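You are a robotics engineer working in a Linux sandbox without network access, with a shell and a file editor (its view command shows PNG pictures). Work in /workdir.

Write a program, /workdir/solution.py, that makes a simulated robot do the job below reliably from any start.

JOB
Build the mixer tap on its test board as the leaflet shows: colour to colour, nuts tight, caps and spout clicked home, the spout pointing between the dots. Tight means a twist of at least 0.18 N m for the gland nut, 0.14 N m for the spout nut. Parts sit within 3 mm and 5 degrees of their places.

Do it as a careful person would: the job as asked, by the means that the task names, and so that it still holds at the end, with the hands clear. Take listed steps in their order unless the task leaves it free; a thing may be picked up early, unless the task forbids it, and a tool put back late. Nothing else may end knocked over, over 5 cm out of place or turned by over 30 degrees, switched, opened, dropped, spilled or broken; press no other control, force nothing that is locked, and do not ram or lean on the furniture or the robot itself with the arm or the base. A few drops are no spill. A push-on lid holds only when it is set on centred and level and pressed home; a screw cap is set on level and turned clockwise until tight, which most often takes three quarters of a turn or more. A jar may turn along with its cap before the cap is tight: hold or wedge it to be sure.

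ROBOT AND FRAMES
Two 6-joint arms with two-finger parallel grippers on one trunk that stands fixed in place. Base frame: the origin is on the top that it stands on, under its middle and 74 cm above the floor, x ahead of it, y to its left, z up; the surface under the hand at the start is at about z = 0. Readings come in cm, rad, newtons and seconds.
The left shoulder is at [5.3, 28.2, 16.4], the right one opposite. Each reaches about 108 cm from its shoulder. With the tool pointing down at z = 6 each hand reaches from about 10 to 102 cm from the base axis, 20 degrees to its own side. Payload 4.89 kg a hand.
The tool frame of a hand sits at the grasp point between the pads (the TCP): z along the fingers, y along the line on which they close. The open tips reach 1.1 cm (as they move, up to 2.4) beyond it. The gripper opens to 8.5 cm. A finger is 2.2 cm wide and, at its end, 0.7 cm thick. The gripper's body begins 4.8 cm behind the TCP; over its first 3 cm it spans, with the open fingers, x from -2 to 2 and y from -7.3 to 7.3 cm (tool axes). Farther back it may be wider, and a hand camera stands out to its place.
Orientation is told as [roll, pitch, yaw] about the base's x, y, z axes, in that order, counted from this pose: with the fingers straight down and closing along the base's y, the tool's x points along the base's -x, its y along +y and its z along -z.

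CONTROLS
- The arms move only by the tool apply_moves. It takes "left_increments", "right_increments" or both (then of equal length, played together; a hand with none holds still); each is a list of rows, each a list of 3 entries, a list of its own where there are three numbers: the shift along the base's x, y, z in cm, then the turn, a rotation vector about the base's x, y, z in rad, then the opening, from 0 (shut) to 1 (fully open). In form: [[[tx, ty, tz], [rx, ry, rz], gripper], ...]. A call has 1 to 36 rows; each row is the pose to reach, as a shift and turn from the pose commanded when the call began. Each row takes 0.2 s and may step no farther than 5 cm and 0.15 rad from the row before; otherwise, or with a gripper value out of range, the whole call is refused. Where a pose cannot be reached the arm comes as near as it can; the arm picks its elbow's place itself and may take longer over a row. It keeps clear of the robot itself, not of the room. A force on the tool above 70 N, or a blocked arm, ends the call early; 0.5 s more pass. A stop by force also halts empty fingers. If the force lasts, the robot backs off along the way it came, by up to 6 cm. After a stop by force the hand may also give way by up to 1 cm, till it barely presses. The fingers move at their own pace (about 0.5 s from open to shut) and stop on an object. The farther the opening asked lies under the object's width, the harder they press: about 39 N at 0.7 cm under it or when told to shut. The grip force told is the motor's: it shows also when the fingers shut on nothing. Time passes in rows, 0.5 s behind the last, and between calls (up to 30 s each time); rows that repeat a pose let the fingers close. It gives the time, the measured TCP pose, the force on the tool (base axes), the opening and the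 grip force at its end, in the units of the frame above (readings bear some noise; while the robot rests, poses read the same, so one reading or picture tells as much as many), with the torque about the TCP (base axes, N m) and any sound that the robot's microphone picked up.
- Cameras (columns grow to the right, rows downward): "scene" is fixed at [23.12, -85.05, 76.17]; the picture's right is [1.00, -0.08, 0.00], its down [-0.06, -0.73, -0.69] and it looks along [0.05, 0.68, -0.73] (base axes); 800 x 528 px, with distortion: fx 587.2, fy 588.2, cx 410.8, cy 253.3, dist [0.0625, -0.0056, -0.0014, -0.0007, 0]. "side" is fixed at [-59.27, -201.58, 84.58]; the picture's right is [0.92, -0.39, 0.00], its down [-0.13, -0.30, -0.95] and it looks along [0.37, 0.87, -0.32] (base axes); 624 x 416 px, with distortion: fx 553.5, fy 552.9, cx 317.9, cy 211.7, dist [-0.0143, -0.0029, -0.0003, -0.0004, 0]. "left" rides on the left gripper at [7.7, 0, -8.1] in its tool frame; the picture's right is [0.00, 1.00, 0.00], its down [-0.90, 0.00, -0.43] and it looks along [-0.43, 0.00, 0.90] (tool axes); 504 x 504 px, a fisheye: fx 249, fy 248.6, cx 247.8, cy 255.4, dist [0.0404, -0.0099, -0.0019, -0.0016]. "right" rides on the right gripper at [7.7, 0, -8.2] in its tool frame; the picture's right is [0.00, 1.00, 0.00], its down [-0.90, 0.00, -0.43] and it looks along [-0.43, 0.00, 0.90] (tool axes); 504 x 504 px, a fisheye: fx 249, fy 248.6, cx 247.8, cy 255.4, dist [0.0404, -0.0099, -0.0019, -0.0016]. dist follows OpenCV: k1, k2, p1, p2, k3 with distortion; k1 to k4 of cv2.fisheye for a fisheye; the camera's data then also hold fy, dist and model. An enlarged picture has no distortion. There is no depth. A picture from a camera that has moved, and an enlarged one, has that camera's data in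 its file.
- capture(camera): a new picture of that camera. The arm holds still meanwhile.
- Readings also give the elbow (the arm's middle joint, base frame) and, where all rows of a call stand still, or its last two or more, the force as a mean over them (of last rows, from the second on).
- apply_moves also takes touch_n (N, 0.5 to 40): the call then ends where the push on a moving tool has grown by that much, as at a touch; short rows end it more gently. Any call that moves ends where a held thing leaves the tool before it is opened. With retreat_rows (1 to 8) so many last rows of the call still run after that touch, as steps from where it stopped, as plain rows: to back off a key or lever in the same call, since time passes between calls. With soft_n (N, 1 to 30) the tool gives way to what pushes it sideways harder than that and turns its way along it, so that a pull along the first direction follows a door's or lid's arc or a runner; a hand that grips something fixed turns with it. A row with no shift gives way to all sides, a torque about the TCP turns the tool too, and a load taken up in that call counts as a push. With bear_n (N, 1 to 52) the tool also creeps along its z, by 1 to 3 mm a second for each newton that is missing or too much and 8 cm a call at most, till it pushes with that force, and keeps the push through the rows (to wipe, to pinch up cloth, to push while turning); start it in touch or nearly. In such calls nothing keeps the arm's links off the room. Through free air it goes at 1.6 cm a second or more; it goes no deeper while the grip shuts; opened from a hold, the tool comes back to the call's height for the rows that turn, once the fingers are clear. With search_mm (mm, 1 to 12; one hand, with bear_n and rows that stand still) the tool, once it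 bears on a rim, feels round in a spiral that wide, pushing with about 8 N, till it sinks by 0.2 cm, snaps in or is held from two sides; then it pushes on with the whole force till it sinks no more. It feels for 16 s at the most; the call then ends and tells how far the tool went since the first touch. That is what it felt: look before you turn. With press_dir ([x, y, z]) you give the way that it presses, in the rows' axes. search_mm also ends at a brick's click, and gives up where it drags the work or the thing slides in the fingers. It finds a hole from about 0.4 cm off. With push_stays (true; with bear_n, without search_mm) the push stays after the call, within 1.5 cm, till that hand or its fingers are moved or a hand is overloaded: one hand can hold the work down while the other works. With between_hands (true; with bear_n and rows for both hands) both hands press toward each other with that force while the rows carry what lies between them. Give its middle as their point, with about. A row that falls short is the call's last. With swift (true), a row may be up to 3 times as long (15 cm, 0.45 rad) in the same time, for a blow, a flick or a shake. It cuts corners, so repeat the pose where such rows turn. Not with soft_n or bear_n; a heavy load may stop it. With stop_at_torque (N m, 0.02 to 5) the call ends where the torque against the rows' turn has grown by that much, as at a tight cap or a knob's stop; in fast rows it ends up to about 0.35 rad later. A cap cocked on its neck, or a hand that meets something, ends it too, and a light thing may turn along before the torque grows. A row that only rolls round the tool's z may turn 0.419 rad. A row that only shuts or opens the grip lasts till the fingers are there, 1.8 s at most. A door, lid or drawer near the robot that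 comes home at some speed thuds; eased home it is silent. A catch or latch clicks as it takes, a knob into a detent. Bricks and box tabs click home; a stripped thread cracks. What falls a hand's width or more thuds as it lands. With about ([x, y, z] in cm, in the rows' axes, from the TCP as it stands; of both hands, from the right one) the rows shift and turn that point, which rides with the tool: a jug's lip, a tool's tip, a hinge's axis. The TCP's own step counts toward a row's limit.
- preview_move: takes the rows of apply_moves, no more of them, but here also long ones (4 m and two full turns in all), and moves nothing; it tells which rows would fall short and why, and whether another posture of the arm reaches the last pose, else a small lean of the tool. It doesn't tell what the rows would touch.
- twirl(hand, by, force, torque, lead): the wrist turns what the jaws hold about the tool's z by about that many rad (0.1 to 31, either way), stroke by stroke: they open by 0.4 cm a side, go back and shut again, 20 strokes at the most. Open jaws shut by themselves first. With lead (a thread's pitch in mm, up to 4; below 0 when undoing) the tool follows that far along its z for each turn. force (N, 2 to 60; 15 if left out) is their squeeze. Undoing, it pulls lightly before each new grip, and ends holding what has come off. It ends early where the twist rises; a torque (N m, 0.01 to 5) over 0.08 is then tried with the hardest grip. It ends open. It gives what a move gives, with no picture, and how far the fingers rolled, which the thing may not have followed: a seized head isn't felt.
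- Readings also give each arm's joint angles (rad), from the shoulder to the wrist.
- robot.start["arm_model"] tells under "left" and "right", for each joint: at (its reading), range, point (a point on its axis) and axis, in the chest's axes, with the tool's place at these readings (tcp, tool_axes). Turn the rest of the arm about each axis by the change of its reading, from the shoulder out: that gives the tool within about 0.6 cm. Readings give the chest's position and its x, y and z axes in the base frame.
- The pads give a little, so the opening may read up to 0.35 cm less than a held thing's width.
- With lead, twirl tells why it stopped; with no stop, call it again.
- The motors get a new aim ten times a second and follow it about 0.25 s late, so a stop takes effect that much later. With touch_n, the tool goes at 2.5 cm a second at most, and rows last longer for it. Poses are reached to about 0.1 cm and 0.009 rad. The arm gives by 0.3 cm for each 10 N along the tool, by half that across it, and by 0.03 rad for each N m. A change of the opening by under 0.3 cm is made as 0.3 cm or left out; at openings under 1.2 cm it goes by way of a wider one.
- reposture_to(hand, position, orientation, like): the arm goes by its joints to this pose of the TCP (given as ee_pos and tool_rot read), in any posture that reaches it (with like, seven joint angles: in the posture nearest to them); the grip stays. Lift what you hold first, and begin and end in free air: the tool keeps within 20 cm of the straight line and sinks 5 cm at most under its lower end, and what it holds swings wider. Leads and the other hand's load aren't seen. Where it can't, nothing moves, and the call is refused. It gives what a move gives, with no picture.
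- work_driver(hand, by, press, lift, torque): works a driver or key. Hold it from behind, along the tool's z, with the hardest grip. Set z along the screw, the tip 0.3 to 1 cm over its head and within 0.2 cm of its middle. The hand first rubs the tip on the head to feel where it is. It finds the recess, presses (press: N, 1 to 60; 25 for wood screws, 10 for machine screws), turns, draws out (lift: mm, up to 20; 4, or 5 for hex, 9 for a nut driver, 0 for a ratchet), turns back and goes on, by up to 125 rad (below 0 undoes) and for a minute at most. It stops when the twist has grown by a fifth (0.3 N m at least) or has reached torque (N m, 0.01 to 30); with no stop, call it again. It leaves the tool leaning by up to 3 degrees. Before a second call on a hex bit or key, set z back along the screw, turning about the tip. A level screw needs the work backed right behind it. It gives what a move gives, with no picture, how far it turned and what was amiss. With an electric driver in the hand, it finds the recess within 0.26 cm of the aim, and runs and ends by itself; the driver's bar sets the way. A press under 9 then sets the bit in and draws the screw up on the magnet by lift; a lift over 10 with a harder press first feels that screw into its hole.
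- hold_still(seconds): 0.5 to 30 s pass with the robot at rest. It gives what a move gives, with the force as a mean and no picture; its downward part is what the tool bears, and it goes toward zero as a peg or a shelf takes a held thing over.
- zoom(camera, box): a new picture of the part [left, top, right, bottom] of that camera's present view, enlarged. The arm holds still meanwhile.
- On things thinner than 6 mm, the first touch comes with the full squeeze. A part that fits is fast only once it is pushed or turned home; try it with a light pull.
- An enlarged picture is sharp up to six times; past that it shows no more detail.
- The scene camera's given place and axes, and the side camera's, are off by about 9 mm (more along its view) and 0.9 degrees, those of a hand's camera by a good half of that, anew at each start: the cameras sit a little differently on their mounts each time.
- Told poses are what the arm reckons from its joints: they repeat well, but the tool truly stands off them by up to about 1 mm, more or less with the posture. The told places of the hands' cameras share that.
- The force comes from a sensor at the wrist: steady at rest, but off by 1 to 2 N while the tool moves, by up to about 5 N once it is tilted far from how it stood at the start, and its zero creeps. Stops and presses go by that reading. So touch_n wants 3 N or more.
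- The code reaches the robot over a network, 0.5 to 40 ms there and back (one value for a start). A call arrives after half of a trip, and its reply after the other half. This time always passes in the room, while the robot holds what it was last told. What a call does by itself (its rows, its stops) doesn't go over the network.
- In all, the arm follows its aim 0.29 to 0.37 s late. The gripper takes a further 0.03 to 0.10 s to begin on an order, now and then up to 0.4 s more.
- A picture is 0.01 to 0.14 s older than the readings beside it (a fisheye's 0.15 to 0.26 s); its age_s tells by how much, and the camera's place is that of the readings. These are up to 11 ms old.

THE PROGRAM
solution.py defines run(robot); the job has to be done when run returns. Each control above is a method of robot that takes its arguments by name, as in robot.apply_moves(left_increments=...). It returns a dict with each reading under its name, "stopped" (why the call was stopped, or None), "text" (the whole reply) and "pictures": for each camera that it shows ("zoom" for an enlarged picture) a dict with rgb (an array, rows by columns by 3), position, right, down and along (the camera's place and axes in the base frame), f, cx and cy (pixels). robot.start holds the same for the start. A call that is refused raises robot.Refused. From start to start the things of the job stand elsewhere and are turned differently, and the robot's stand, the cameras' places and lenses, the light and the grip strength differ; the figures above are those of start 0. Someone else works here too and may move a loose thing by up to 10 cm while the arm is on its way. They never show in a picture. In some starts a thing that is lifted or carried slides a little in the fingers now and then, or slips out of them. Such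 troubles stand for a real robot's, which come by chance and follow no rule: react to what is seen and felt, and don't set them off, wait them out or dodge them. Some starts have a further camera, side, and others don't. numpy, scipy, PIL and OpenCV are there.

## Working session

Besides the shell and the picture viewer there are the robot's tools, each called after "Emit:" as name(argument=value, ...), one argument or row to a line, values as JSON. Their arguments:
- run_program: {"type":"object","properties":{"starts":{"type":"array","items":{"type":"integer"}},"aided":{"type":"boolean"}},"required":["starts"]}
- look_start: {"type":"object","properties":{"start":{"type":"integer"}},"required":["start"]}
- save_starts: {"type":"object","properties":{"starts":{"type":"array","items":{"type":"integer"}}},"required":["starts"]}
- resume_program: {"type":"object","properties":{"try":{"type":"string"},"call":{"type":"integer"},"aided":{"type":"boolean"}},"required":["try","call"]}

Start 0 reads:
time_s: 0.0
left_ee_pos: [58.84, 26.0, 27.45]
left_tool_rot: [0.0, 0.0, 0.002]
left_ft_force: [0.0, 0.0, 0.0]
left_torque: [0.0, 0.0, 0.0]
left_finger_gap: 8.52
left_grip_force: 0.0
left_joint angles: [0.049, 0.117, 0.0, 1.632, 1.751, 1.571, 0.051]
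left_elbow: [10.91, 41.11, 58.61]
right_ee_pos: [60.25, -26.34, 35.97]
right_tool_rot: [0.0, 0.0, 0.0]
right_ft_force: [0.0, 0.0, 0.0]
right_torque: [0.0, 0.0, 0.0]
right_finger_gap: 8.52
right_grip_force: 0.0
right_joint angles: [0.04, 0.133, 0.0, 1.395, 1.529, 1.571, 0.04]
right_elbow: [11.58, -41.09, 58.5]
chest position: [-0.02, 0.0, 16.4]
chest axes: [[1.0, 0.0004, 0.0], [-0.0004, 1.0, 0.0], [0.0, 0.0, 1.0]]
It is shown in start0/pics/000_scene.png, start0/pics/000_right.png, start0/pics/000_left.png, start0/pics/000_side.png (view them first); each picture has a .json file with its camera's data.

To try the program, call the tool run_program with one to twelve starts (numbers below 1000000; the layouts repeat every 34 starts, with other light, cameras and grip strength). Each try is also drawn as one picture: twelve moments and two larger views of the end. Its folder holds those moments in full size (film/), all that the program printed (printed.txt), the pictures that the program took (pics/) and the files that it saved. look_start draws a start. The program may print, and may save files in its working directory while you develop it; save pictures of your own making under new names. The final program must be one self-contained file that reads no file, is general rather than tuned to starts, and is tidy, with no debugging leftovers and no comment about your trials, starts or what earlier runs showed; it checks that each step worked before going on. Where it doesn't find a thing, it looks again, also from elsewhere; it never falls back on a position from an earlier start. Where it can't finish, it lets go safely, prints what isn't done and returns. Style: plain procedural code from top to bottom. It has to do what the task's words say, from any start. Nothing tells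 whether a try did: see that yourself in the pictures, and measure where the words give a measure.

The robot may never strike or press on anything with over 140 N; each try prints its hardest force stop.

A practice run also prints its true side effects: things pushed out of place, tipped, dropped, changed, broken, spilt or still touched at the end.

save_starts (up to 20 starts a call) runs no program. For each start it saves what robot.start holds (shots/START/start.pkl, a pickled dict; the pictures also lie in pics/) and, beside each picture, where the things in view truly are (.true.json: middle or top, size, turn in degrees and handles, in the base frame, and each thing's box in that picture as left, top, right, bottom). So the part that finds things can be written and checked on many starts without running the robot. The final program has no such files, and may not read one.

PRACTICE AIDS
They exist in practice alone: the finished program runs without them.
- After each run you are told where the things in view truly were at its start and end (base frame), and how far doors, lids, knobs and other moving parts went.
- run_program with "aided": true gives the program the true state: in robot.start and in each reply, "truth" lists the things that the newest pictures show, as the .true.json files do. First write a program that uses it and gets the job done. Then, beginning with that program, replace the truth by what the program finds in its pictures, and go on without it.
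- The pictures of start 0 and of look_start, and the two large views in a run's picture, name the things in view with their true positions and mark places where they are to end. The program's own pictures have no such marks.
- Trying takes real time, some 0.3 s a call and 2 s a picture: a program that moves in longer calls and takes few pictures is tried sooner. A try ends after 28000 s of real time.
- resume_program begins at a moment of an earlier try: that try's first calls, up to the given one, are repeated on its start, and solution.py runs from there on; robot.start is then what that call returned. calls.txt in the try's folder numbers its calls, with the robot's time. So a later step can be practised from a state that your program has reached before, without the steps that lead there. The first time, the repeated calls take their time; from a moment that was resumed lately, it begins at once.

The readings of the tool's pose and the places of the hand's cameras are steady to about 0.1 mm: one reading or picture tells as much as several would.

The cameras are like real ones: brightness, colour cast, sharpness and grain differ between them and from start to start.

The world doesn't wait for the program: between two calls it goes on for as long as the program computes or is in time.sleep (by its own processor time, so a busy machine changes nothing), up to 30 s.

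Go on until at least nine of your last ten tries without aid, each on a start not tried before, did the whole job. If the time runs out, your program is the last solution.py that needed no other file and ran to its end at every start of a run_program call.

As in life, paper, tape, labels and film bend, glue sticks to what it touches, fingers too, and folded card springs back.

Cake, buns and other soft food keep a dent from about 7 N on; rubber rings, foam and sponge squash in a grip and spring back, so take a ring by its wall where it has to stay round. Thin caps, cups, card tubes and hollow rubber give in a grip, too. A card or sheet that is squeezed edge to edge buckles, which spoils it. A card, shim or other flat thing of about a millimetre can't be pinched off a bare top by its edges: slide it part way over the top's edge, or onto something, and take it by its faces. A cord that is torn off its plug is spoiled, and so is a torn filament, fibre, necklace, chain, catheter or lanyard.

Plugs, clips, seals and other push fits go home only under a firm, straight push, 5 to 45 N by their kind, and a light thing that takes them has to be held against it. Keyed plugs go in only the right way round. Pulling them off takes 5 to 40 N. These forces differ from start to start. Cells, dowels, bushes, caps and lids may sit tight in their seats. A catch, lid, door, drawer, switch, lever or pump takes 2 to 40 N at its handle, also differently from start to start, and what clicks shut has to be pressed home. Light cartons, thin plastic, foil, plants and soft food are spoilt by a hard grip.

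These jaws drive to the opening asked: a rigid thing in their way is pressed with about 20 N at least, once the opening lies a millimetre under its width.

```bash
cd /workdir && ls -laR . | head -50 && cat start0/pics/*.json | head -150; nproc; free -g; python -V
```

```text
.:
total 16
drwxr-xr-x  4 agent agent 4096 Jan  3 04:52 .
drwxr-xr-x 22 root  root  4096 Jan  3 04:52 ..
drwxr-xr-x  2 agent agent 4096 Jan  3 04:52 pics
drwxr-xr-x  3 agent agent 4096 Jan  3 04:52 start0

./pics:
total 8
drwxr-xr-x 2 agent agent 4096 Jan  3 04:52 .
drwxr-xr-x 4 agent agent 4096 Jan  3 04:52 ..

./start0:
total 12
drwxr-xr-x 3 agent agent 4096 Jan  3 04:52 .
drwxr-xr-x 4 agent agent 4096 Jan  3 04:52 ..
drwxr-xr-x 2 agent agent 4096 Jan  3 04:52 pics

./start0/pics:
total 1620
drwxr-xr-x 2 agent agent   4096 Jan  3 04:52 .
drwxr-xr-x 3 agent agent   4096 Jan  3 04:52 ..
-rw-r--r-- 1 agent agent    271 Jan  1  1970 000_left.json
-rw-r--r-- 1 agent agent 360828 Jan  1  1970 000_left.png
-rw-r--r-- 1 agent agent    268 Jan  1  1970 000_right.json
-rw-r--r-- 1 agent agent 336809 Jan  1  1970 000_right.png
-rw-r--r-- 1 agent agent    274 Jan  1  1970 000_scene.json
-rw-r--r-- 1 agent agent 615333 Jan  1  1970 000_scene.png
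-rw-r--r-- 1 agent agent    278 Jan  1  1970 000_side.json
-rw-r--r-- 1 agent agent 308945 Jan  1  1970 000_side.png
{"position": [51.03, 25.97, 35.63], "right": [-0.0013, 1.0, -0.0002], "down": [0.9023, 0.0014, 0.4309], "along": [0.4309, 0.0004, -0.9023], "f": 249.0, "cx": 247.8, "cy": 255.4, "fy": 248.6, "dist": [0.0404, -0.0099, -0.0019, -0.0016], "model": "fisheye", "age_s": 0.197}{"position": [52.49, -26.37, 44.1], "right": [-0.0003, 1.0, 0.0006], "down": [0.9024, -0.0, 0.4308], "along": [0.4308, 0.0007, -0.9024], "f": 249.0, "cx": 247.8, "cy": 255.4, "fy": 248.6, "dist": [0.0404, -0.0099, -0.0019, -0.0016], "model": "fisheye", "age_s": 0.169}{"position": [23.12, -85.05, 76.17], "right": [0.9971, -0.0764, 0.0], "down": [-0.0557, -0.7264, -0.685], "along": [0.0524, 0.683, -0.7285], "f": 587.2, "cx": 410.8, "cy": 253.3, "fy": 588.2, "dist": [0.0625, -0.0056, -0.0014, -0.0007, 0], "model": "radial", "age_s": 0.033}{"position": [-59.27, -201.58, 84.58], "right": [0.9193, -0.3934, 0.0], "down": [-0.1264, -0.2953, -0.947], "along": [0.3726, 0.8706, -0.3212], "f": 553.5, "cx": 317.9, "cy": 211.7, "fy": 552.9, "dist": [-0.0143, -0.0029, -0.0003, -0.0004, 0], "model": "radial", "age_s": 0.031}2
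               total        used        free      shared  buff/cache   available
Mem:               3           0           3           0           0           3
Swap:              0           0           0
Python 3.13.15
```

View /workdir/start0/pics/000_scene.png

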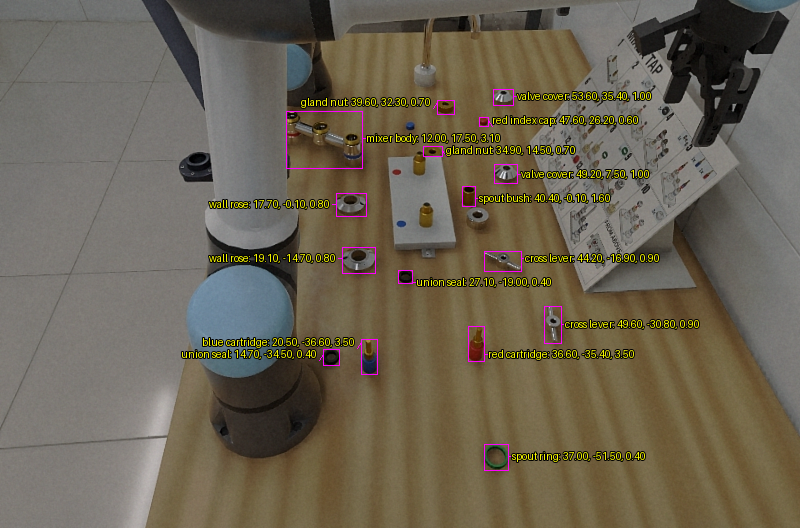

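View /workdir/start0/pics/000_right.png

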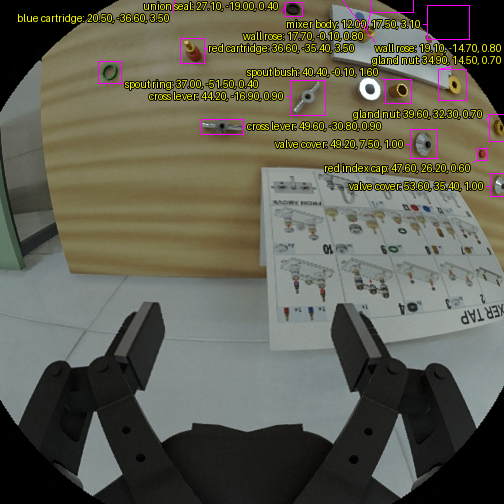

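View /workdir/start0/pics/000_left.png

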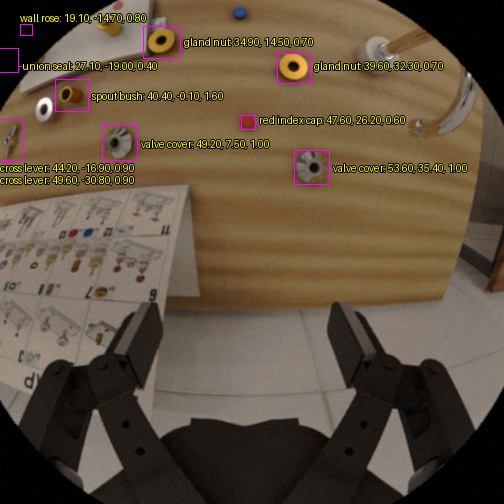

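View /workdir/start0/pics/000_side.png

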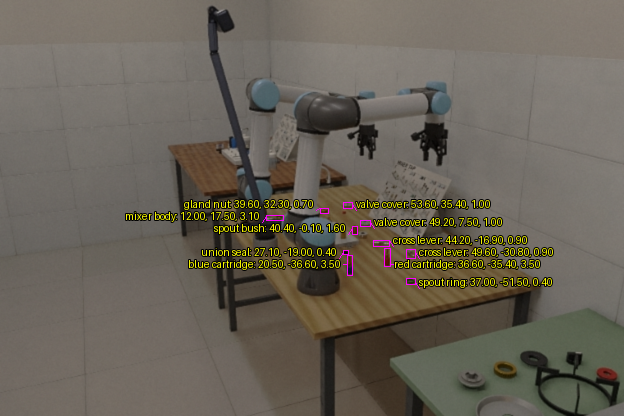

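Emit:
save_starts(
  starts=[0,1,2,3,4,5,6,7,8,9,10,11,12,13,14,15,16,17,18,19],
)

```text
shots/0: start.pkl, pics/000_scene.true.json, pics/000_right.true.json, pics/000_left.true.json, pics/000_side.true.json
shots/1: start.pkl, pics/000_scene.true.json, pics/000_right.true.json, pics/000_left.true.json, pics/000_side.true.json
shots/2: start.pkl, pics/000_scene.true.json, pics/000_right.true.json, pics/000_left.true.json, pics/000_side.true.json
shots/3: start.pkl, pics/000_scene.true.json, pics/000_right.true.json, pics/000_left.true.json, pics/000_side.true.json
shots/4: start.pkl, pics/000_scene.true.json, pics/000_right.true.json, pics/000_left.true.json, pics/000_side.true.json
shots/5: start.pkl, pics/000_scene.true.json, pics/000_right.true.json, pics/000_left.true.json, pics/000_side.true.json
shots/6: start.pkl, pics/000_scene.true.json, pics/000_right.true.json, pics/000_left.true.json, pics/000_side.true.json
shots/7: start.pkl, pics/000_scene.true.json, pics/000_right.true.json, pics/000_left.true.json, pics/000_side.true.json
shots/8: start.pkl, pics/000_scene.true.json, pics/000_right.true.json, pics/000_left.true.json, pics/000_side.true.json
shots/9: start.pkl, pics/000_scene.true.json, pics/000_right.true.json, pics/000_left.true.json, pics/000_side.true.json
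shots/10: start.pkl, pics/000_scene.true.json, pics/000_right.true.json, pics/000_left.true.json, pics/000_side.true.json
shots/11: start.pkl, pics/000_scene.true.json, pics/000_right.true.json, pics/000_left.true.json, pics/000_side.true.json
shots/12: start.pkl, pics/000_scene.true.json, pics/000_right.true.json, pics/000_left.true.json, pics/000_side.true.json
shots/13: start.pkl, pics/000_scene.true.json, pics/000_right.true.json, pics/000_left.true.json, pics/000_side.true.json
shots/14: start.pkl, pics/000_scene.true.json, pics/000_right.true.json, pics/000_left.true.json, pics/000_side.true.json
shots/15: start.pkl, pics/000_scene.true.json, pics/000_right.true.json, pics/000_left.true.json, pics/000_side.true.json
shots/16: start.pkl, pics/000_scene.true.json, pics/000_right.true.json, pics/000_left.true.json, pics/000_side.true.json
shots/17: start.pkl, pics/000_scene.true.json, pics/000_right.true.json, pics/000_left.true.json, pics/000_side.true.json
shots/18: start.pkl, pics/000_scene.true.json, pics/000_right.true.json, pics/000_left.true.json, pics/000_side.true.json
shots/19: start.pkl, pics/000_scene.true.json, pics/000_right.true.json, pics/000_left.true.json, pics/000_side.true.json
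```

Emit:
save_starts(
  starts=[20,21,22,23,24,25,26,27,28,29,30,31,32,33,34,35],
)

```text
shots/20: start.pkl, pics/000_scene.true.json, pics/000_right.true.json, pics/000_left.true.json, pics/000_side.true.json
shots/21: start.pkl, pics/000_scene.true.json, pics/000_right.true.json, pics/000_left.true.json, pics/000_side.true.json
shots/22: start.pkl, pics/000_scene.true.json, pics/000_right.true.json, pics/000_left.true.json, pics/000_side.true.json
shots/23: start.pkl, pics/000_scene.true.json, pics/000_right.true.json, pics/000_left.true.json, pics/000_side.true.json
shots/24: start.pkl, pics/000_scene.true.json, pics/000_right.true.json, pics/000_left.true.json, pics/000_side.true.json
shots/25: start.pkl, pics/000_scene.true.json, pics/000_right.true.json, pics/000_left.true.json, pics/000_side.true.json
shots/26: start.pkl, pics/000_scene.true.json, pics/000_right.true.json, pics/000_left.true.json, pics/000_side.true.json
shots/27: start.pkl, pics/000_scene.true.json, pics/000_right.true.json, pics/000_left.true.json, pics/000_side.true.json
shots/28: start.pkl, pics/000_scene.true.json, pics/000_right.true.json, pics/000_left.true.json, pics/000_side.true.json
shots/29: start.pkl, pics/000_scene.true.json, pics/000_right.true.json, pics/000_left.true.json, pics/000_side.true.json
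shots/30: start.pkl, pics/000_scene.true.json, pics/000_right.true.json, pics/000_left.true.json, pics/000_side.true.json
shots/31: start.pkl, pics/000_scene.true.json, pics/000_right.true.json, pics/000_left.true.json, pics/000_side.true.json
shots/32: start.pkl, pics/000_scene.true.json, pics/000_right.true.json, pics/000_left.true.json, pics/000_side.true.json
shots/33: start.pkl, pics/000_scene.true.json, pics/000_right.true.json, pics/000_left.true.json, pics/000_side.true.json
shots/34: start.pkl, pics/000_scene.true.json, pics/000_right.true.json, pics/000_left.true.json, pics/000_side.true.json
shots/35: start.pkl, pics/000_scene.true.json, pics/000_right.true.json, pics/000_left.true.json, pics/000_side.true.json
```

```bash
cd /workdir && ls shots/0/pics; cat shots/0/pics/000_scene.true.json; echo; python -c "
import pickle,pprint
d=pickle.load(open('shots/0/start.pkl','rb'))
for k,v in d.items():
    if k=='pictures':
        for c,p in v.items(): print(c,{a:(b if a!='rgb' else b.shape) for a,b in p.items()})
    else: print(k, v)
"; pip list 2>/dev/null; df -h /workdir; which gcc g++ cc
```

```text
000_left.json
000_left.png
000_left.true.json
000_right.json
000_right.png
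000_right.true.json
000_scene.json
000_scene.png
000_scene.true.json
000_side.json
000_side.png
000_side.true.json
{"time_s": 0.0, "things": [{"name": "mixer body", "centre": [12.0, 17.5, 3.1], "size": [18.8, 3.8, 6.2], "yaw": -33.0, "tilt": 0, "foot_top_z": [0.0, 6.2], "box": [286, 111, 362, 168]}, {"name": "wall rose", "centre": [17.7, -0.1, 0.8], "size": [5.6, 5.6, 1.5], "yaw": -94.0, "tilt": 0, "foot_top_z": [0.0, 1.5], "box": [336, 193, 366, 216]}, {"name": "union seal", "centre": [14.7, -34.5, 0.4], "size": [2.4, 2.4, 0.8], "yaw": 27.0, "tilt": 0, "foot_top_z": [0.0, 0.8], "box": [323, 349, 339, 365]}, {"name": "red cartridge", "centre": [36.6, -35.4, 3.5], "size": [2.2, 2.2, 7.0], "yaw": -131.0, "tilt": 0, "foot_top_z": [0.0, 7.0], "box": [468, 326, 484, 361]}, {"name": "valve cover", "centre": [53.6, 35.4, 1.0], "size": [4.6, 4.6, 2.0], "yaw": 21.0, "tilt": 0, "foot_top_z": [0.0, 2.0], "box": [493, 89, 513, 105]}, {"name": "cross lever", "centre": [44.2, -16.9, 0.9], "size": [6.8, 2.1, 1.8], "yaw": -37.0, "tilt": 0, "foot_top_z": [0.0, 1.8], "box": [484, 251, 521, 271]}, {"name": "wall rose", "centre": [19.1, -14.7, 0.8], "size": [5.6, 5.6, 1.5], "yaw": -113.0, "tilt": 0, "foot_top_z": [0.0, 1.5], "box": [342, 247, 375, 273]}, {"name": "union seal", "centre": [27.1, -19.0, 0.4], "size": [2.4, 2.4, 0.8], "yaw": 171.0, "tilt": 0, "foot_top_z": [0.0, 0.8], "box": [398, 270, 412, 283]}, {"name": "blue cartridge", "centre": [20.5, -36.6, 3.5], "size": [2.2, 2.2, 7.0], "yaw": 2.0, "tilt": 0, "foot_top_z": [0.0, 7.0], "box": [361, 339, 377, 374]}, {"name": "valve cover", "centre": [49.2, 7.5, 1.0], "size": [4.6, 4.6, 2.0], "yaw": -40.0, "tilt": 0, "foot_top_z": [0.0, 2.0], "box": [494, 164, 517, 183]}, {"name": "cross lever", "centre": [49.6, -30.8, 0.9], "size": [6.8,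 2.1, 1.8], "yaw": 83.0, "tilt": 0, "foot_top_z": [0.0, 1.8], "box": [544, 306, 561, 343]}, {"name": "spout bush", "centre": [40.4, -0.1, 1.6], "size": [2.4, 2.4, 3.2], "yaw": -106.0, "tilt": 0, "foot_top_z": [0.0, 3.2], "box": [462, 186, 475, 206]}, {"name": "spout ring", "centre": [37.0, -51.5, 0.4], "size": [3.1, 3.1, 0.8], "yaw": 130.0, "tilt": 0, "foot_top_z": [0.0, 0.8], "box": [484, 444, 508, 470]}, {"name": "gland nut", "centre": [34.9, 14.5, 0.7], "size": [3.8, 3.8, 1.4], "yaw": -84.0, "tilt": 0, "foot_top_z": [0.0, 1.4], "box": [423, 146, 442, 156]}, {"name": "red index cap", "centre": [47.6, 26.2, 0.6], "size": [1.9, 1.9, 1.1], "yaw": 12.0, "tilt": 0, "foot_top_z": [0.0, 1.1], "box": [479, 117, 488, 126]}, {"name": "gland nut", "centre": [39.6, 32.3, 0.7], "size": [3.8, 3.8, 1.4], "yaw": 68.0, "tilt": 0, "foot_top_z": [0.0, 1.4], "box": [437, 100, 454, 114]}]}
stopped None
text time_s: 0.0
left_ee_pos: [58.84, 26.0, 27.45]
left_tool_rot: [0.0, 0.0, 0.002]
left_ft_force: [0.0, 0.0, 0.0]
left_torque: [0.0, 0.0, 0.0]
left_finger_gap: 8.52
left_grip_force: 0.0
left_joint angles: [0.049, 0.117, 0.0, 1.632, 1.751, 1.571, 0.051]
left_elbow: [10.91, 41.11, 58.61]
right_ee_pos: [60.25, -26.34, 35.97]
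right_tool_rot: [0.0, 0.0, 0.0]
right_ft_force: [0.0, 0.0, 0.0]
right_torque: [0.0, 0.0, 0.0]
right_finger_gap: 8.52
right_grip_force: 0.0
right_joint angles: [0.04, 0.133, 0.0, 1.395, 1.529, 1.571, 0.04]
right_elbow: [11.58, -41.09, 58.5]
chest position: [-0.02, 0.0, 16.4]
chest axes: [[1.0, 0.0004, 0.0], [-0.0004, 1.0, 0.0], [0.0, 0.0, 1.0]]
time_s 0.0
left_ee_pos [58.84, 26.0, 27.45]
left_tool_rot [0.0, 0.0, 0.002]
left_ft_force [0.0, 0.0, 0.0]
left_torque [0.0, 0.0, 0.0]
left_finger_gap 8.52
left_grip_force 0.0
left_joint angles [0.049, 0.117, 0.0, 1.632, 1.751, 1.571, 0.051]
left_elbow [10.91, 41.11, 58.61]
right_ee_pos [60.25, -26.34, 35.97]
right_tool_rot [0.0, 0.0, 0.0]
right_ft_force [0.0, 0.0, 0.0]
right_torque [0.0, 0.0, 0.0]
right_finger_gap 8.52
right_grip_force 0.0
right_joint angles [0.04, 0.133, 0.0, 1.395, 1.529, 1.571, 0.04]
right_elbow [11.58, -41.09, 58.5]
chest position [-0.02, 0.0, 16.4]
chest axes [[1.0, 0.0004, 0.0], [-0.0004, 1.0, 0.0], [0.0, 0.0, 1.0]]
scene {'position': array([ 23.12, -85.05,  76.17]), 'right': array([ 0.9971, -0.0764,  0.    ]), 'down': array([-0.0557, -0.7264, -0.685 ]), 'along': array([ 0.0524,  0.683 , -0.7285]), 'f': 587.2, 'cx': 410.8, 'cy': 253.3, 'fy': 588.2, 'dist': array([ 0.0625, -0.0056, -0.0014, -0.0007,  0.    ]), 'model': 'radial', 'age_s': 0.033, 'rgb': (528, 800, 3)}
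right {'position': array([ 52.49, -26.37,  44.1 ]), 'right': array([-3.e-04,  1.e+00,  6.e-04]), 'down': array([ 0.9024, -0.    ,  0.4308]), 'along': array([ 4.308e-01,  7.000e-04, -9.024e-01]), 'f': 249.0, 'cx': 247.8, 'cy': 255.4, 'fy': 248.6, 'dist': array([ 0.0404, -0.0099, -0.0019, -0.0016]), 'model': 'fisheye', 'age_s': 0.169, 'rgb': (504, 504, 3)}
left {'position': array([51.03, 25.97, 35.63]), 'right': array([-1.3e-03,  1.0e+00, -2.0e-04]), 'down': array([0.9023, 0.0014, 0.4309]), 'along': array([ 4.309e-01,  4.000e-04, -9.023e-01]), 'f': 249.0, 'cx': 247.8, 'cy': 255.4, 'fy': 248.6, 'dist': array([ 0.0404, -0.0099, -0.0019, -0.0016]), 'model': 'fisheye', 'age_s': 0.197, 'rgb': (504, 504, 3)}
side {'position': array([ -59.27, -201.58,   84.58]), 'right': array([ 0.9193, -0.3934,  0.    ]), 'down': array([-0.1264, -0.2953, -0.947 ]), 'along': array([ 0.3726,  0.8706, -0.3212]), 'f': 553.5, 'cx': 317.9, 'cy': 211.7, 'fy': 552.9, 'dist': array([-0.0143, -0.0029, -0.0003, -0.0004,  0.    ]), 'model': 'radial', 'age_s': 0.031, 'rgb': (416, 624, 3)}
arm_model {'left': {'at': [0.04904, 0.11694, 0.0, 1.63223, 1.74969, 1.5701, 0.05044], 'range': [[-2.96706, 2.96706], [-1.65806, 1.95477], [0.0, 0.0], [0.03491, 2.86234], [-1.15192, 4.76475], [-2.96706, 2.96706], [-3.05433, 3.05433]], 'point': [[6.0, 42.0, 0.0], [5.32, 28.22, 0.0], [5.32, 28.22, 0.0], [10.92, 41.06, 42.21], [49.45, 39.17, 35.26], [48.83, 26.48, 35.26], [58.82, 25.99, 25.27]], 'axis': [[0.0, 0.0, -1.0], [0.049, 0.9988, 0.0], [0.0, 0.0, 0.0], [0.049, 0.9988, 0.0], [-0.049, -0.9988, 0.0], [0.9988, -0.049, 0.0006], [-0.0006, 0.0007, 1.0]], 'slides': [False, False, False, False, False, False, False], 'tcp': [58.83, 25.98, 11.06], 'tool_axes': [[-1.0, -0.0014, -0.0006], [-0.0014, 1.0, -0.0007], [0.0006, -0.0007, -1.0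]]}, 'right': {'at': [0.04067, 0.13352, 0.0, 1.39522, 1.52891, 1.57097, 0.04049], 'range': [[-2.96706, 2.96706], [-1.65806, 1.95477], [0.0, 0.0], [0.03491, 2.86234], [-1.15192, 4.76475], [-2.96706, 2.96706], [-3.05433, 3.05433]], 'point': [[6.0, -42.0, 0.0], [5.44, -28.21, 0.0], [5.44, -28.21, 0.0], [11.62, -41.07, 42.13], [50.76, -39.48, 43.78], [50.24, -26.79, 43.78], [60.23, -26.38, 33.78]], 'axis': [[0.0, 0.0, 1.0], [-0.0407, 0.9992, 0.0], [0.0, 0.0, 0.0], [-0.0407, 0.9992, 0.0], [0.0407, -0.9992, 0.0], [-0.9992, -0.0407, -0.0002], [0.0002, -0.0002, -1.0]], 'slides': [False, False, False, False, False, False, False], 'tcp': [60.24, -26.39, 19.57], 'tool_axes': [[-1.0, -0.0002, -0.0002], [-0.0002, 1.0, -0.0002], [0.0002, -0.0002, -1.0]]}}
Filesystem      Size  Used Avail Use% Mounted on
/dev/vda        252G  1.6G   80G   2% /which: no gcc in (/usr/local/sbin:/usr/local/bin:/usr/sbin:/usr/bin:/sbin:/bin)
which: no g++ in (/usr/local/sbin:/usr/local/bin:/usr/sbin:/usr/bin:/sbin:/bin)
which: no cc in (/usr/local/sbin:/usr/local/bin:/usr/sbin:/usr/bin:/sbin:/bin)
```

```bash
cd /workdir && python -c "
from PIL import Image
for k in range(2):
  W=Image.new('RGB',(2400,1584))
  for i in range(9):
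    W.paste(Image.open(f'shots/{i+9*k}/pics/000_scene.png'),(800*(i%3),528*(i//3)))
  W.save(f'pics/m{k}.jpg',quality=90)
"
```

```text
(no output)
```

View /workdir/pics/m0.jpg

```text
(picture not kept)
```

```bash
cd /workdir && python -c "
import json,glob,collections,numpy as np,pickle
S=collections.defaultdict(list)
for s in range(36):
    seen={}
    for f in glob.glob(f'shots/{s}/pics/*.true.json'):
        for t in json.load(open(f))['things']:
            seen[(t['name'],tuple(t.get('centre',t.get('top'))))]=t
    d=pickle.load(open(f'shots/{s}/start.pkl','rb'))
    print(s,len(seen),d['left_ee_pos'],d['right_ee_pos'],d['chest position'],d['left_tool_rot'],d['chest axes'][0],d['pictures']['left']['f'],d['pictures']['left']['rgb'].shape,d['pictures']['left'].get('model'),np.round(d['pictures']['left']['position']-d['left_ee_pos'],2),d['pictures']['left']['along'])
    for k,t in seen.items(): S[k[0]].append((s,t))
for n,l in S.items():
    c=np.array([t.get('centre',t.get('top')) for s,t in l]); sz=np.array([t['size'] for s,t in l])
    print(n,len(l),c.min(0),c.max(0),sz.min(0),sz.max(0),min(t['yaw'] for s,t in l),max(t['yaw'] for s,t in l),set(k for s,t in l for k in t))
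"; python -c "
import cv2,scipy,numpy;print(cv2.__version__,scipy.__version__,numpy.__version__)
import pkgutil;print([m.name for m in pkgutil.iter_modules() if 'site-packages' in str(m.module_finder)])"; lscpu | head -40
```

```text
0 16 [58.84, 26.0, 27.45] [60.25, -26.34, 35.97] [-0.02, 0.0, 16.4] [0.0, 0.0, 0.002] [1.0, 0.0004, 0.0] 249.0 (504, 504, 3) fisheye [-7.81 -0.03  8.18] [ 4.309e-01  4.000e-04 -9.023e-01]
1 16 [35.03, 89.6, 29.5] [38.42, 5.57, 29.04] [0.01, 0.01, 16.4] [0.0, 0.0, -0.002] [1.0, 0.0, 0.0] 249.0 (504, 504, 3) fisheye [-7.8  -0.03  8.17] [ 0.429   0.0024 -0.9033]
2 16 [51.65, 38.81, 34.94] [53.44, -17.14, 35.75] [-0.01, 0.0, 16.39] [-0.002, 0.0, 0.0] [1.0, 0.0, 0.0] 249.0 (504, 504, 3) fisheye [-7.77 -0.01  8.17] [ 0.431  -0.0023 -0.9024]
3 16 [44.82, 44.08, 32.6] [56.13, -0.25, 31.8] [-0.01, -0.01, 16.41] [0.0, 0.0, 0.0] [1.0, 0.0, 0.0] 249.0 (504, 504, 3) fisheye [-7.81 -0.03  8.18] [ 4.295e-01 -8.000e-04 -9.031e-01]
4 16 [29.75, 75.48, 34.57] [38.42, 5.85, 36.24] [-0.01, 0.0, 16.4] [0.0, 0.0, 0.0] [1.0, 0.0004, 0.0] 249.0 (504, 504, 3) fisheye [-7.8  -0.02  8.15] [ 4.308e-01  3.000e-04 -9.025e-01]
5 16 [55.44, 25.67, 31.41] [52.97, -18.48, 32.57] [-0.02, -0.0, 16.38] [0.0, 0.0, 0.0] [1.0, 0.0, 0.0] 249.0 (504, 504, 3) fisheye [-7.78 -0.03  8.15] [ 0.4322 -0.0012 -0.9017]
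6 16 [50.07, 40.0, 32.61] [54.76, -12.07, 29.75] [-0.02, -0.0, 16.39] [0.0, 0.0, 0.002] [1.0, 0.0004, 0.0] 249.0 (504, 504, 3) fisheye [-7.8  -0.02  8.17] [ 4.300e-01  8.000e-04 -9.028e-01]
7 16 [56.07, 24.91, 35.05] [64.66, -22.91, 27.73] [-0.0, -0.0, 16.4] [-0.002, -0.001, 0.0] [1.0, 0.0, 0.0] 249.0 (504, 504, 3) fisheye [-7.83 -0.02  8.15] [ 0.4313 -0.0015 -0.9023]
8 16 [53.99, 15.19, 36.31] [61.05, -38.17, 35.85] [-0.01, -0.02, 16.39] [0.0, 0.0, 0.0] [1.0, 0.0004, 0.0] 249.0 (504, 504, 3) fisheye [-7.79 -0.01  8.17] [ 4.304e-01  9.000e-04 -9.027e-01]
9 16 [54.27, 14.16, 26.34] [64.3, -42.88, 32.65] [-0.0, -0.01, 16.4] [0.0, 0.0, -0.002] [1.0, 0.0, 0.0] 249.0 (504, 504, 3) fisheye [-7.81  0.01  8.17] [ 4.309e-01  4.000e-04 -9.024e-01]
10 16 [49.17, 27.11, 36.52] [53.06, -18.0, 35.54] [-0.01, 0.01, 16.42] [0.002, -0.002, -0.001] [1.0, 0.0, 0.0] 249.0 (504, 504, 3) fisheye [-7.79 -0.03  8.16] [ 4.311e-01 -7.000e-04 -9.023e-01]
11 16 [58.26, 42.49, 35.5] [54.77, -12.02, 34.07] [0.01, -0.0, 16.39] [0.0, 0.0, 0.0] [1.0, 0.0, 0.0] 249.0 (504, 504, 3) fisheye [-7.77  0.    8.19] [ 4.294e-01 -4.000e-04 -9.031e-01]
12 16 [44.83, 56.1, 28.67] [46.6, 8.89, 27.76] [0.02, 0.01, 16.37] [0.0, 0.0, 0.0] [1.0, 0.0, 0.0] 249.0 (504, 504, 3) fisheye [-7.78 -0.03  8.18] [ 4.305e-01 -6.000e-04 -9.026e-01]
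13 16 [51.82, 42.77, 34.78] [65.35, -28.22, 27.16] [0.0, -0.01, 16.39] [0.0, 0.002, 0.0] [1.0, 0.0, 0.0] 249.0 (504, 504, 3) fisheye [-7.77 -0.01  8.18] [ 0.4271 -0.002  -0.9042]
14 16 [48.34, 35.54, 34.8] [55.42, -8.72, 26.43] [0.01, 0.0, 16.4] [0.0, 0.0, 0.0] [1.0, 0.0, 0.0] 249.0 (504, 504, 3) fisheye [-7.76 -0.02  8.17] [ 4.301e-01  3.000e-04 -9.028e-01]
15 16 [66.78, 27.45, 26.59] [55.49, -21.49, 27.87] [-0.01, -0.02, 16.41] [0.0, 0.0, 0.0] [1.0, 0.0, 0.0] 249.0 (504, 504, 3) fisheye [-7.82  0.    8.18] [ 4.298e-01  3.000e-04 -9.030e-01]
16 16 [50.71, 46.48, 27.63] [55.9, -4.32, 34.04] [0.01, 0.03, 16.42] [-0.002, 0.002, 0.0] [1.0, 0.0, 0.0] 249.0 (504, 504, 3) fisheye [-7.78 -0.01  8.2 ] [ 0.4286 -0.0023 -0.9034]
17 16 [48.2, 41.23, 33.69] [55.88, -5.47, 27.33] [0.0, 0.0, 16.39] [0.0, 0.0, 0.0] [1.0, 0.0, 0.0] 249.0 (504, 504, 3) fisheye [-7.78 -0.02  8.16] [ 4.314e-01 -7.000e-04 -9.021e-01]
18 16 [58.88, 24.87, 26.36] [52.07, -21.02, 36.49] [-0.01, -0.01, 16.41] [0.0, 0.0, 0.0] [1.0, 0.0, 0.0] 249.0 (504, 504, 3) fisheye [-7.79 -0.03  8.14] [ 0.4307  0.0015 -0.9025]
19 16 [62.17, 40.21, 26.75] [62.89, -19.93, 31.07] [0.0, -0.01, 16.41] [0.0, 0.0, 0.0] [1.0, 0.0, 0.0] 249.0 (504, 504, 3) fisheye [-7.79 -0.02  8.18] [ 4.314e-01  2.000e-04 -9.022e-01]
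20 16 [54.48, 13.44, 37.15] [51.3, -28.21, 27.24] [0.02, -0.01, 16.38] [0.0, 0.0, 0.0] [1.0, 0.0, 0.0] 249.0 (504, 504, 3) fisheye [-7.78 -0.02  8.15] [ 4.291e-01 -1.000e-04 -9.033e-01]
21 16 [54.0, 15.28, 29.48] [57.24, -32.52, 28.69] [-0.01, 0.0, 16.38] [0.0, 0.0, 0.002] [1.0, 0.0004, 0.0] 249.0 (504, 504, 3) fisheye [-7.8  -0.05  8.17] [ 0.4302  0.0013 -0.9027]
22 16 [51.83, 41.04, 30.09] [47.45, 0.77, 32.76] [0.01, 0.01, 16.41] [0.0, -0.002, 0.0] [1.0, 0.0, 0.0] 249.0 (504, 504, 3) fisheye [-7.82 -0.02  8.16] [ 4.312e-01  1.000e-04 -9.023e-01]
23 16 [55.25, 9.75, 31.61] [65.34, -28.16, 27.21] [0.01, 0.01, 16.42] [0.0, 0.0, 0.0] [1.0, 0.0, 0.0] 249.0 (504, 504, 3) fisheye [-7.8  -0.03  8.16] [ 0.4293 -0.001  -0.9032]
24 16 [53.48, 45.47, 35.83] [56.08, 0.88, 31.65] [0.01, 0.0, 16.39] [0.0, 0.0, 0.0] [1.0, 0.0, 0.0] 249.0 (504, 504, 3) fisheye [-7.96 -0.01  8.03] [ 0.4301 -0.0014 -0.9027]
25 16 [49.53, 42.75, 29.18] [47.39, 2.95, 31.2] [-0.0, 0.0, 16.41] [0.0, 0.0, 0.0] [1.0, 0.0, 0.0] 249.0 (504, 504, 3) fisheye [-7.82 -0.03  8.17] [ 4.304e-01  4.000e-04 -9.027e-01]
26 16 [38.29, 6.58, 29.53] [51.31, -28.21, 27.18] [-0.0, -0.0, 16.39] [0.0, 0.0, 0.0] [1.0, 0.0, 0.0] 249.0 (504, 504, 3) fisheye [-7.79 -0.05  8.16] [ 4.300e-01  2.000e-04 -9.029e-01]
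27 16 [40.5, 54.7, 33.1] [38.45, 5.8, 31.48] [-0.01, -0.0, 16.41] [0.0, 0.0, 0.0] [1.0, 0.0, 0.0] 249.0 (504, 504, 3) fisheye [-7.8  -0.05  8.14] [ 4.310e-01  9.000e-04 -9.023e-01]
28 16 [47.06, 49.24, 33.61] [55.34, -9.32, 30.61] [0.01, 0.02, 16.4] [0.002, 0.0, 0.0] [1.0, 0.0004, 0.0] 249.0 (504, 504, 3) fisheye [-7.8  -0.04  8.17] [ 0.4296  0.002  -0.903 ]
29 16 [50.6, 56.54, 36.47] [47.35, -3.54, 36.38] [0.01, -0.0, 16.4] [0.0, 0.0, 0.0] [1.0, 0.0, 0.0] 249.0 (504, 504, 3) fisheye [-7.82 -0.04  8.17] [ 4.312e-01  4.000e-04 -9.023e-01]
30 16 [56.11, 1.56, 33.94] [9.08, -76.65, 27.2] [0.0, -0.01, 16.38] [0.0, 0.0, 0.0] [1.0, 0.0, 0.0] 249.0 (504, 504, 3) fisheye [-7.78 -0.01  8.14] [ 4.297e-01 -6.000e-04 -9.030e-01]
31 16 [58.93, 33.79, 36.9] [53.98, -15.28, 35.8] [0.0, -0.01, 16.39] [0.0, 0.0, -0.005] [1.0, 0.0, 0.0] 249.0 (504, 504, 3) fisheye [-7.79  0.04  8.17] [ 0.4296 -0.0021 -0.903 ]
32 16 [65.27, 43.94, 28.84] [55.32, -9.24, 28.65] [-0.0, 0.0, 16.4] [0.0, 0.0, 0.0] [1.0, 0.0, 0.0] 249.0 (504, 504, 3) fisheye [-7.78 -0.03  8.18] [ 0.4309  0.0026 -0.9024]
33 16 [55.57, 51.55, 28.69] [55.74, -6.38, 30.15] [-0.0, 0.01, 16.4] [0.0, 0.0, 0.002] [1.0, 0.0004, 0.0] 249.0 (504, 504, 3) fisheye [-7.79 -0.04  8.16] [ 4.315e-01  7.000e-04 -9.021e-01]
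34 16 [53.21, 17.75, 28.65] [58.18, -23.55, 30.68] [0.01, 0.01, 16.4] [0.0, 0.0, -0.002] [1.0, 0.0, 0.0] 249.0 (504, 504, 3) fisheye [-7.78 -0.01  8.15] [ 4.299e-01  4.000e-04 -9.029e-01]
35 16 [34.93, 89.9, 27.53] [38.42, 5.51, 35.8] [-0.02, -0.01, 16.4] [-0.004, 0.0, -0.001] [1.0, 0.0, 0.0] 249.0 (504, 504, 3) fisheye [-7.81  0.02  8.15] [ 0.431  -0.0025 -0.9023]
mixer body 36 [2.8 6.3 3.1] [52.5 59.8  3.1] [18.8  3.8  6.2] [18.8  3.8  6.2] -177.0 173.0 {'size', 'foot_top_z', 'centre', 'box', 'name', 'yaw', 'tilt'}
wall rose 72 [ -9.2 -57.8   0.8] [56.9 18.3  0.8] [5.6 5.6 1.5] [5.6 5.6 1.5] -180.0 177.0 {'size', 'foot_top_z', 'centre', 'box', 'name', 'yaw', 'tilt'}
union seal 72 [  4.8 -70.    0.4] [55.2  0.1  0.4] [2.4 2.4 0.8] [2.4 2.4 0.8] -170.0 174.0 {'size', 'foot_top_z', 'centre', 'box', 'name', 'yaw', 'tilt'}
red cartridge 36 [ 11.3 -60.9   3.5] [44.9 13.5  3.5] [2.2 2.2 7. ] [2.2 2.2 7. ] -175.0 179.0 {'size', 'foot_top_z', 'centre', 'box', 'name', 'yaw', 'tilt'}
valve cover 72 [  5.5 -14.3   1. ] [61.1 74.9  1. ] [4.6 4.6 2. ] [4.6 4.6 2. ] -171.0 177.0 {'size', 'foot_top_z', 'centre', 'box', 'name', 'yaw', 'tilt'}
cross lever 72 [ -3.8 -62.5   0.9] [60.4 27.6  0.9] [6.8 2.1 1.8] [6.8 2.1 1.8] -173.0 175.0 {'size', 'foot_top_z', 'centre', 'box', 'name', 'yaw', 'tilt'}
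blue cartridge 36 [ 13.  -53.    3.5] [49.7 17.9  3.5] [2.2 2.2 7. ] [2.2 2.2 7. ] -168.0 171.0 {'size', 'foot_top_z', 'centre', 'box', 'name', 'yaw', 'tilt'}
spout bush 36 [ 10.  -59.2   1.6] [58.7  7.8  1.6] [2.4 2.4 3.2] [2.4 2.4 3.2] -173.0 180.0 {'size', 'foot_top_z', 'centre', 'box', 'name', 'yaw', 'tilt'}
spout ring 36 [  3.6 -51.5   0.4] [55.1  5.   0.4] [3.1 3.1 0.8] [3.1 3.1 0.8] -176.0 167.0 {'size', 'foot_top_z', 'centre', 'box', 'name', 'yaw', 'tilt'}
gland nut 72 [12.1 -1.7  0.7] [46.8 47.3  0.7] [3.8 3.8 1.4] [3.8 3.8 1.4] -153.0 147.0 {'size', 'foot_top_z', 'centre', 'box', 'name', 'yaw', 'tilt'}
red index cap 36 [20.3 -1.4  0.6] [53.6 47.6  0.6] [1.9 1.9 1.1] [1.9 1.9 1.1] -126.0 136.0 {'size', 'foot_top_z', 'centre', 'box', 'name', 'yaw', 'tilt'}
4.12.0 1.16.1 2.3.5
['OpenGL', 'PIL', 'absl', 'etils', 'fsspec', 'glfw', 'importlib_resources', 'mujoco', 'numpy', 'scipy', 'typing_extensions', 'zipp']bash: lscpu: command not found
```

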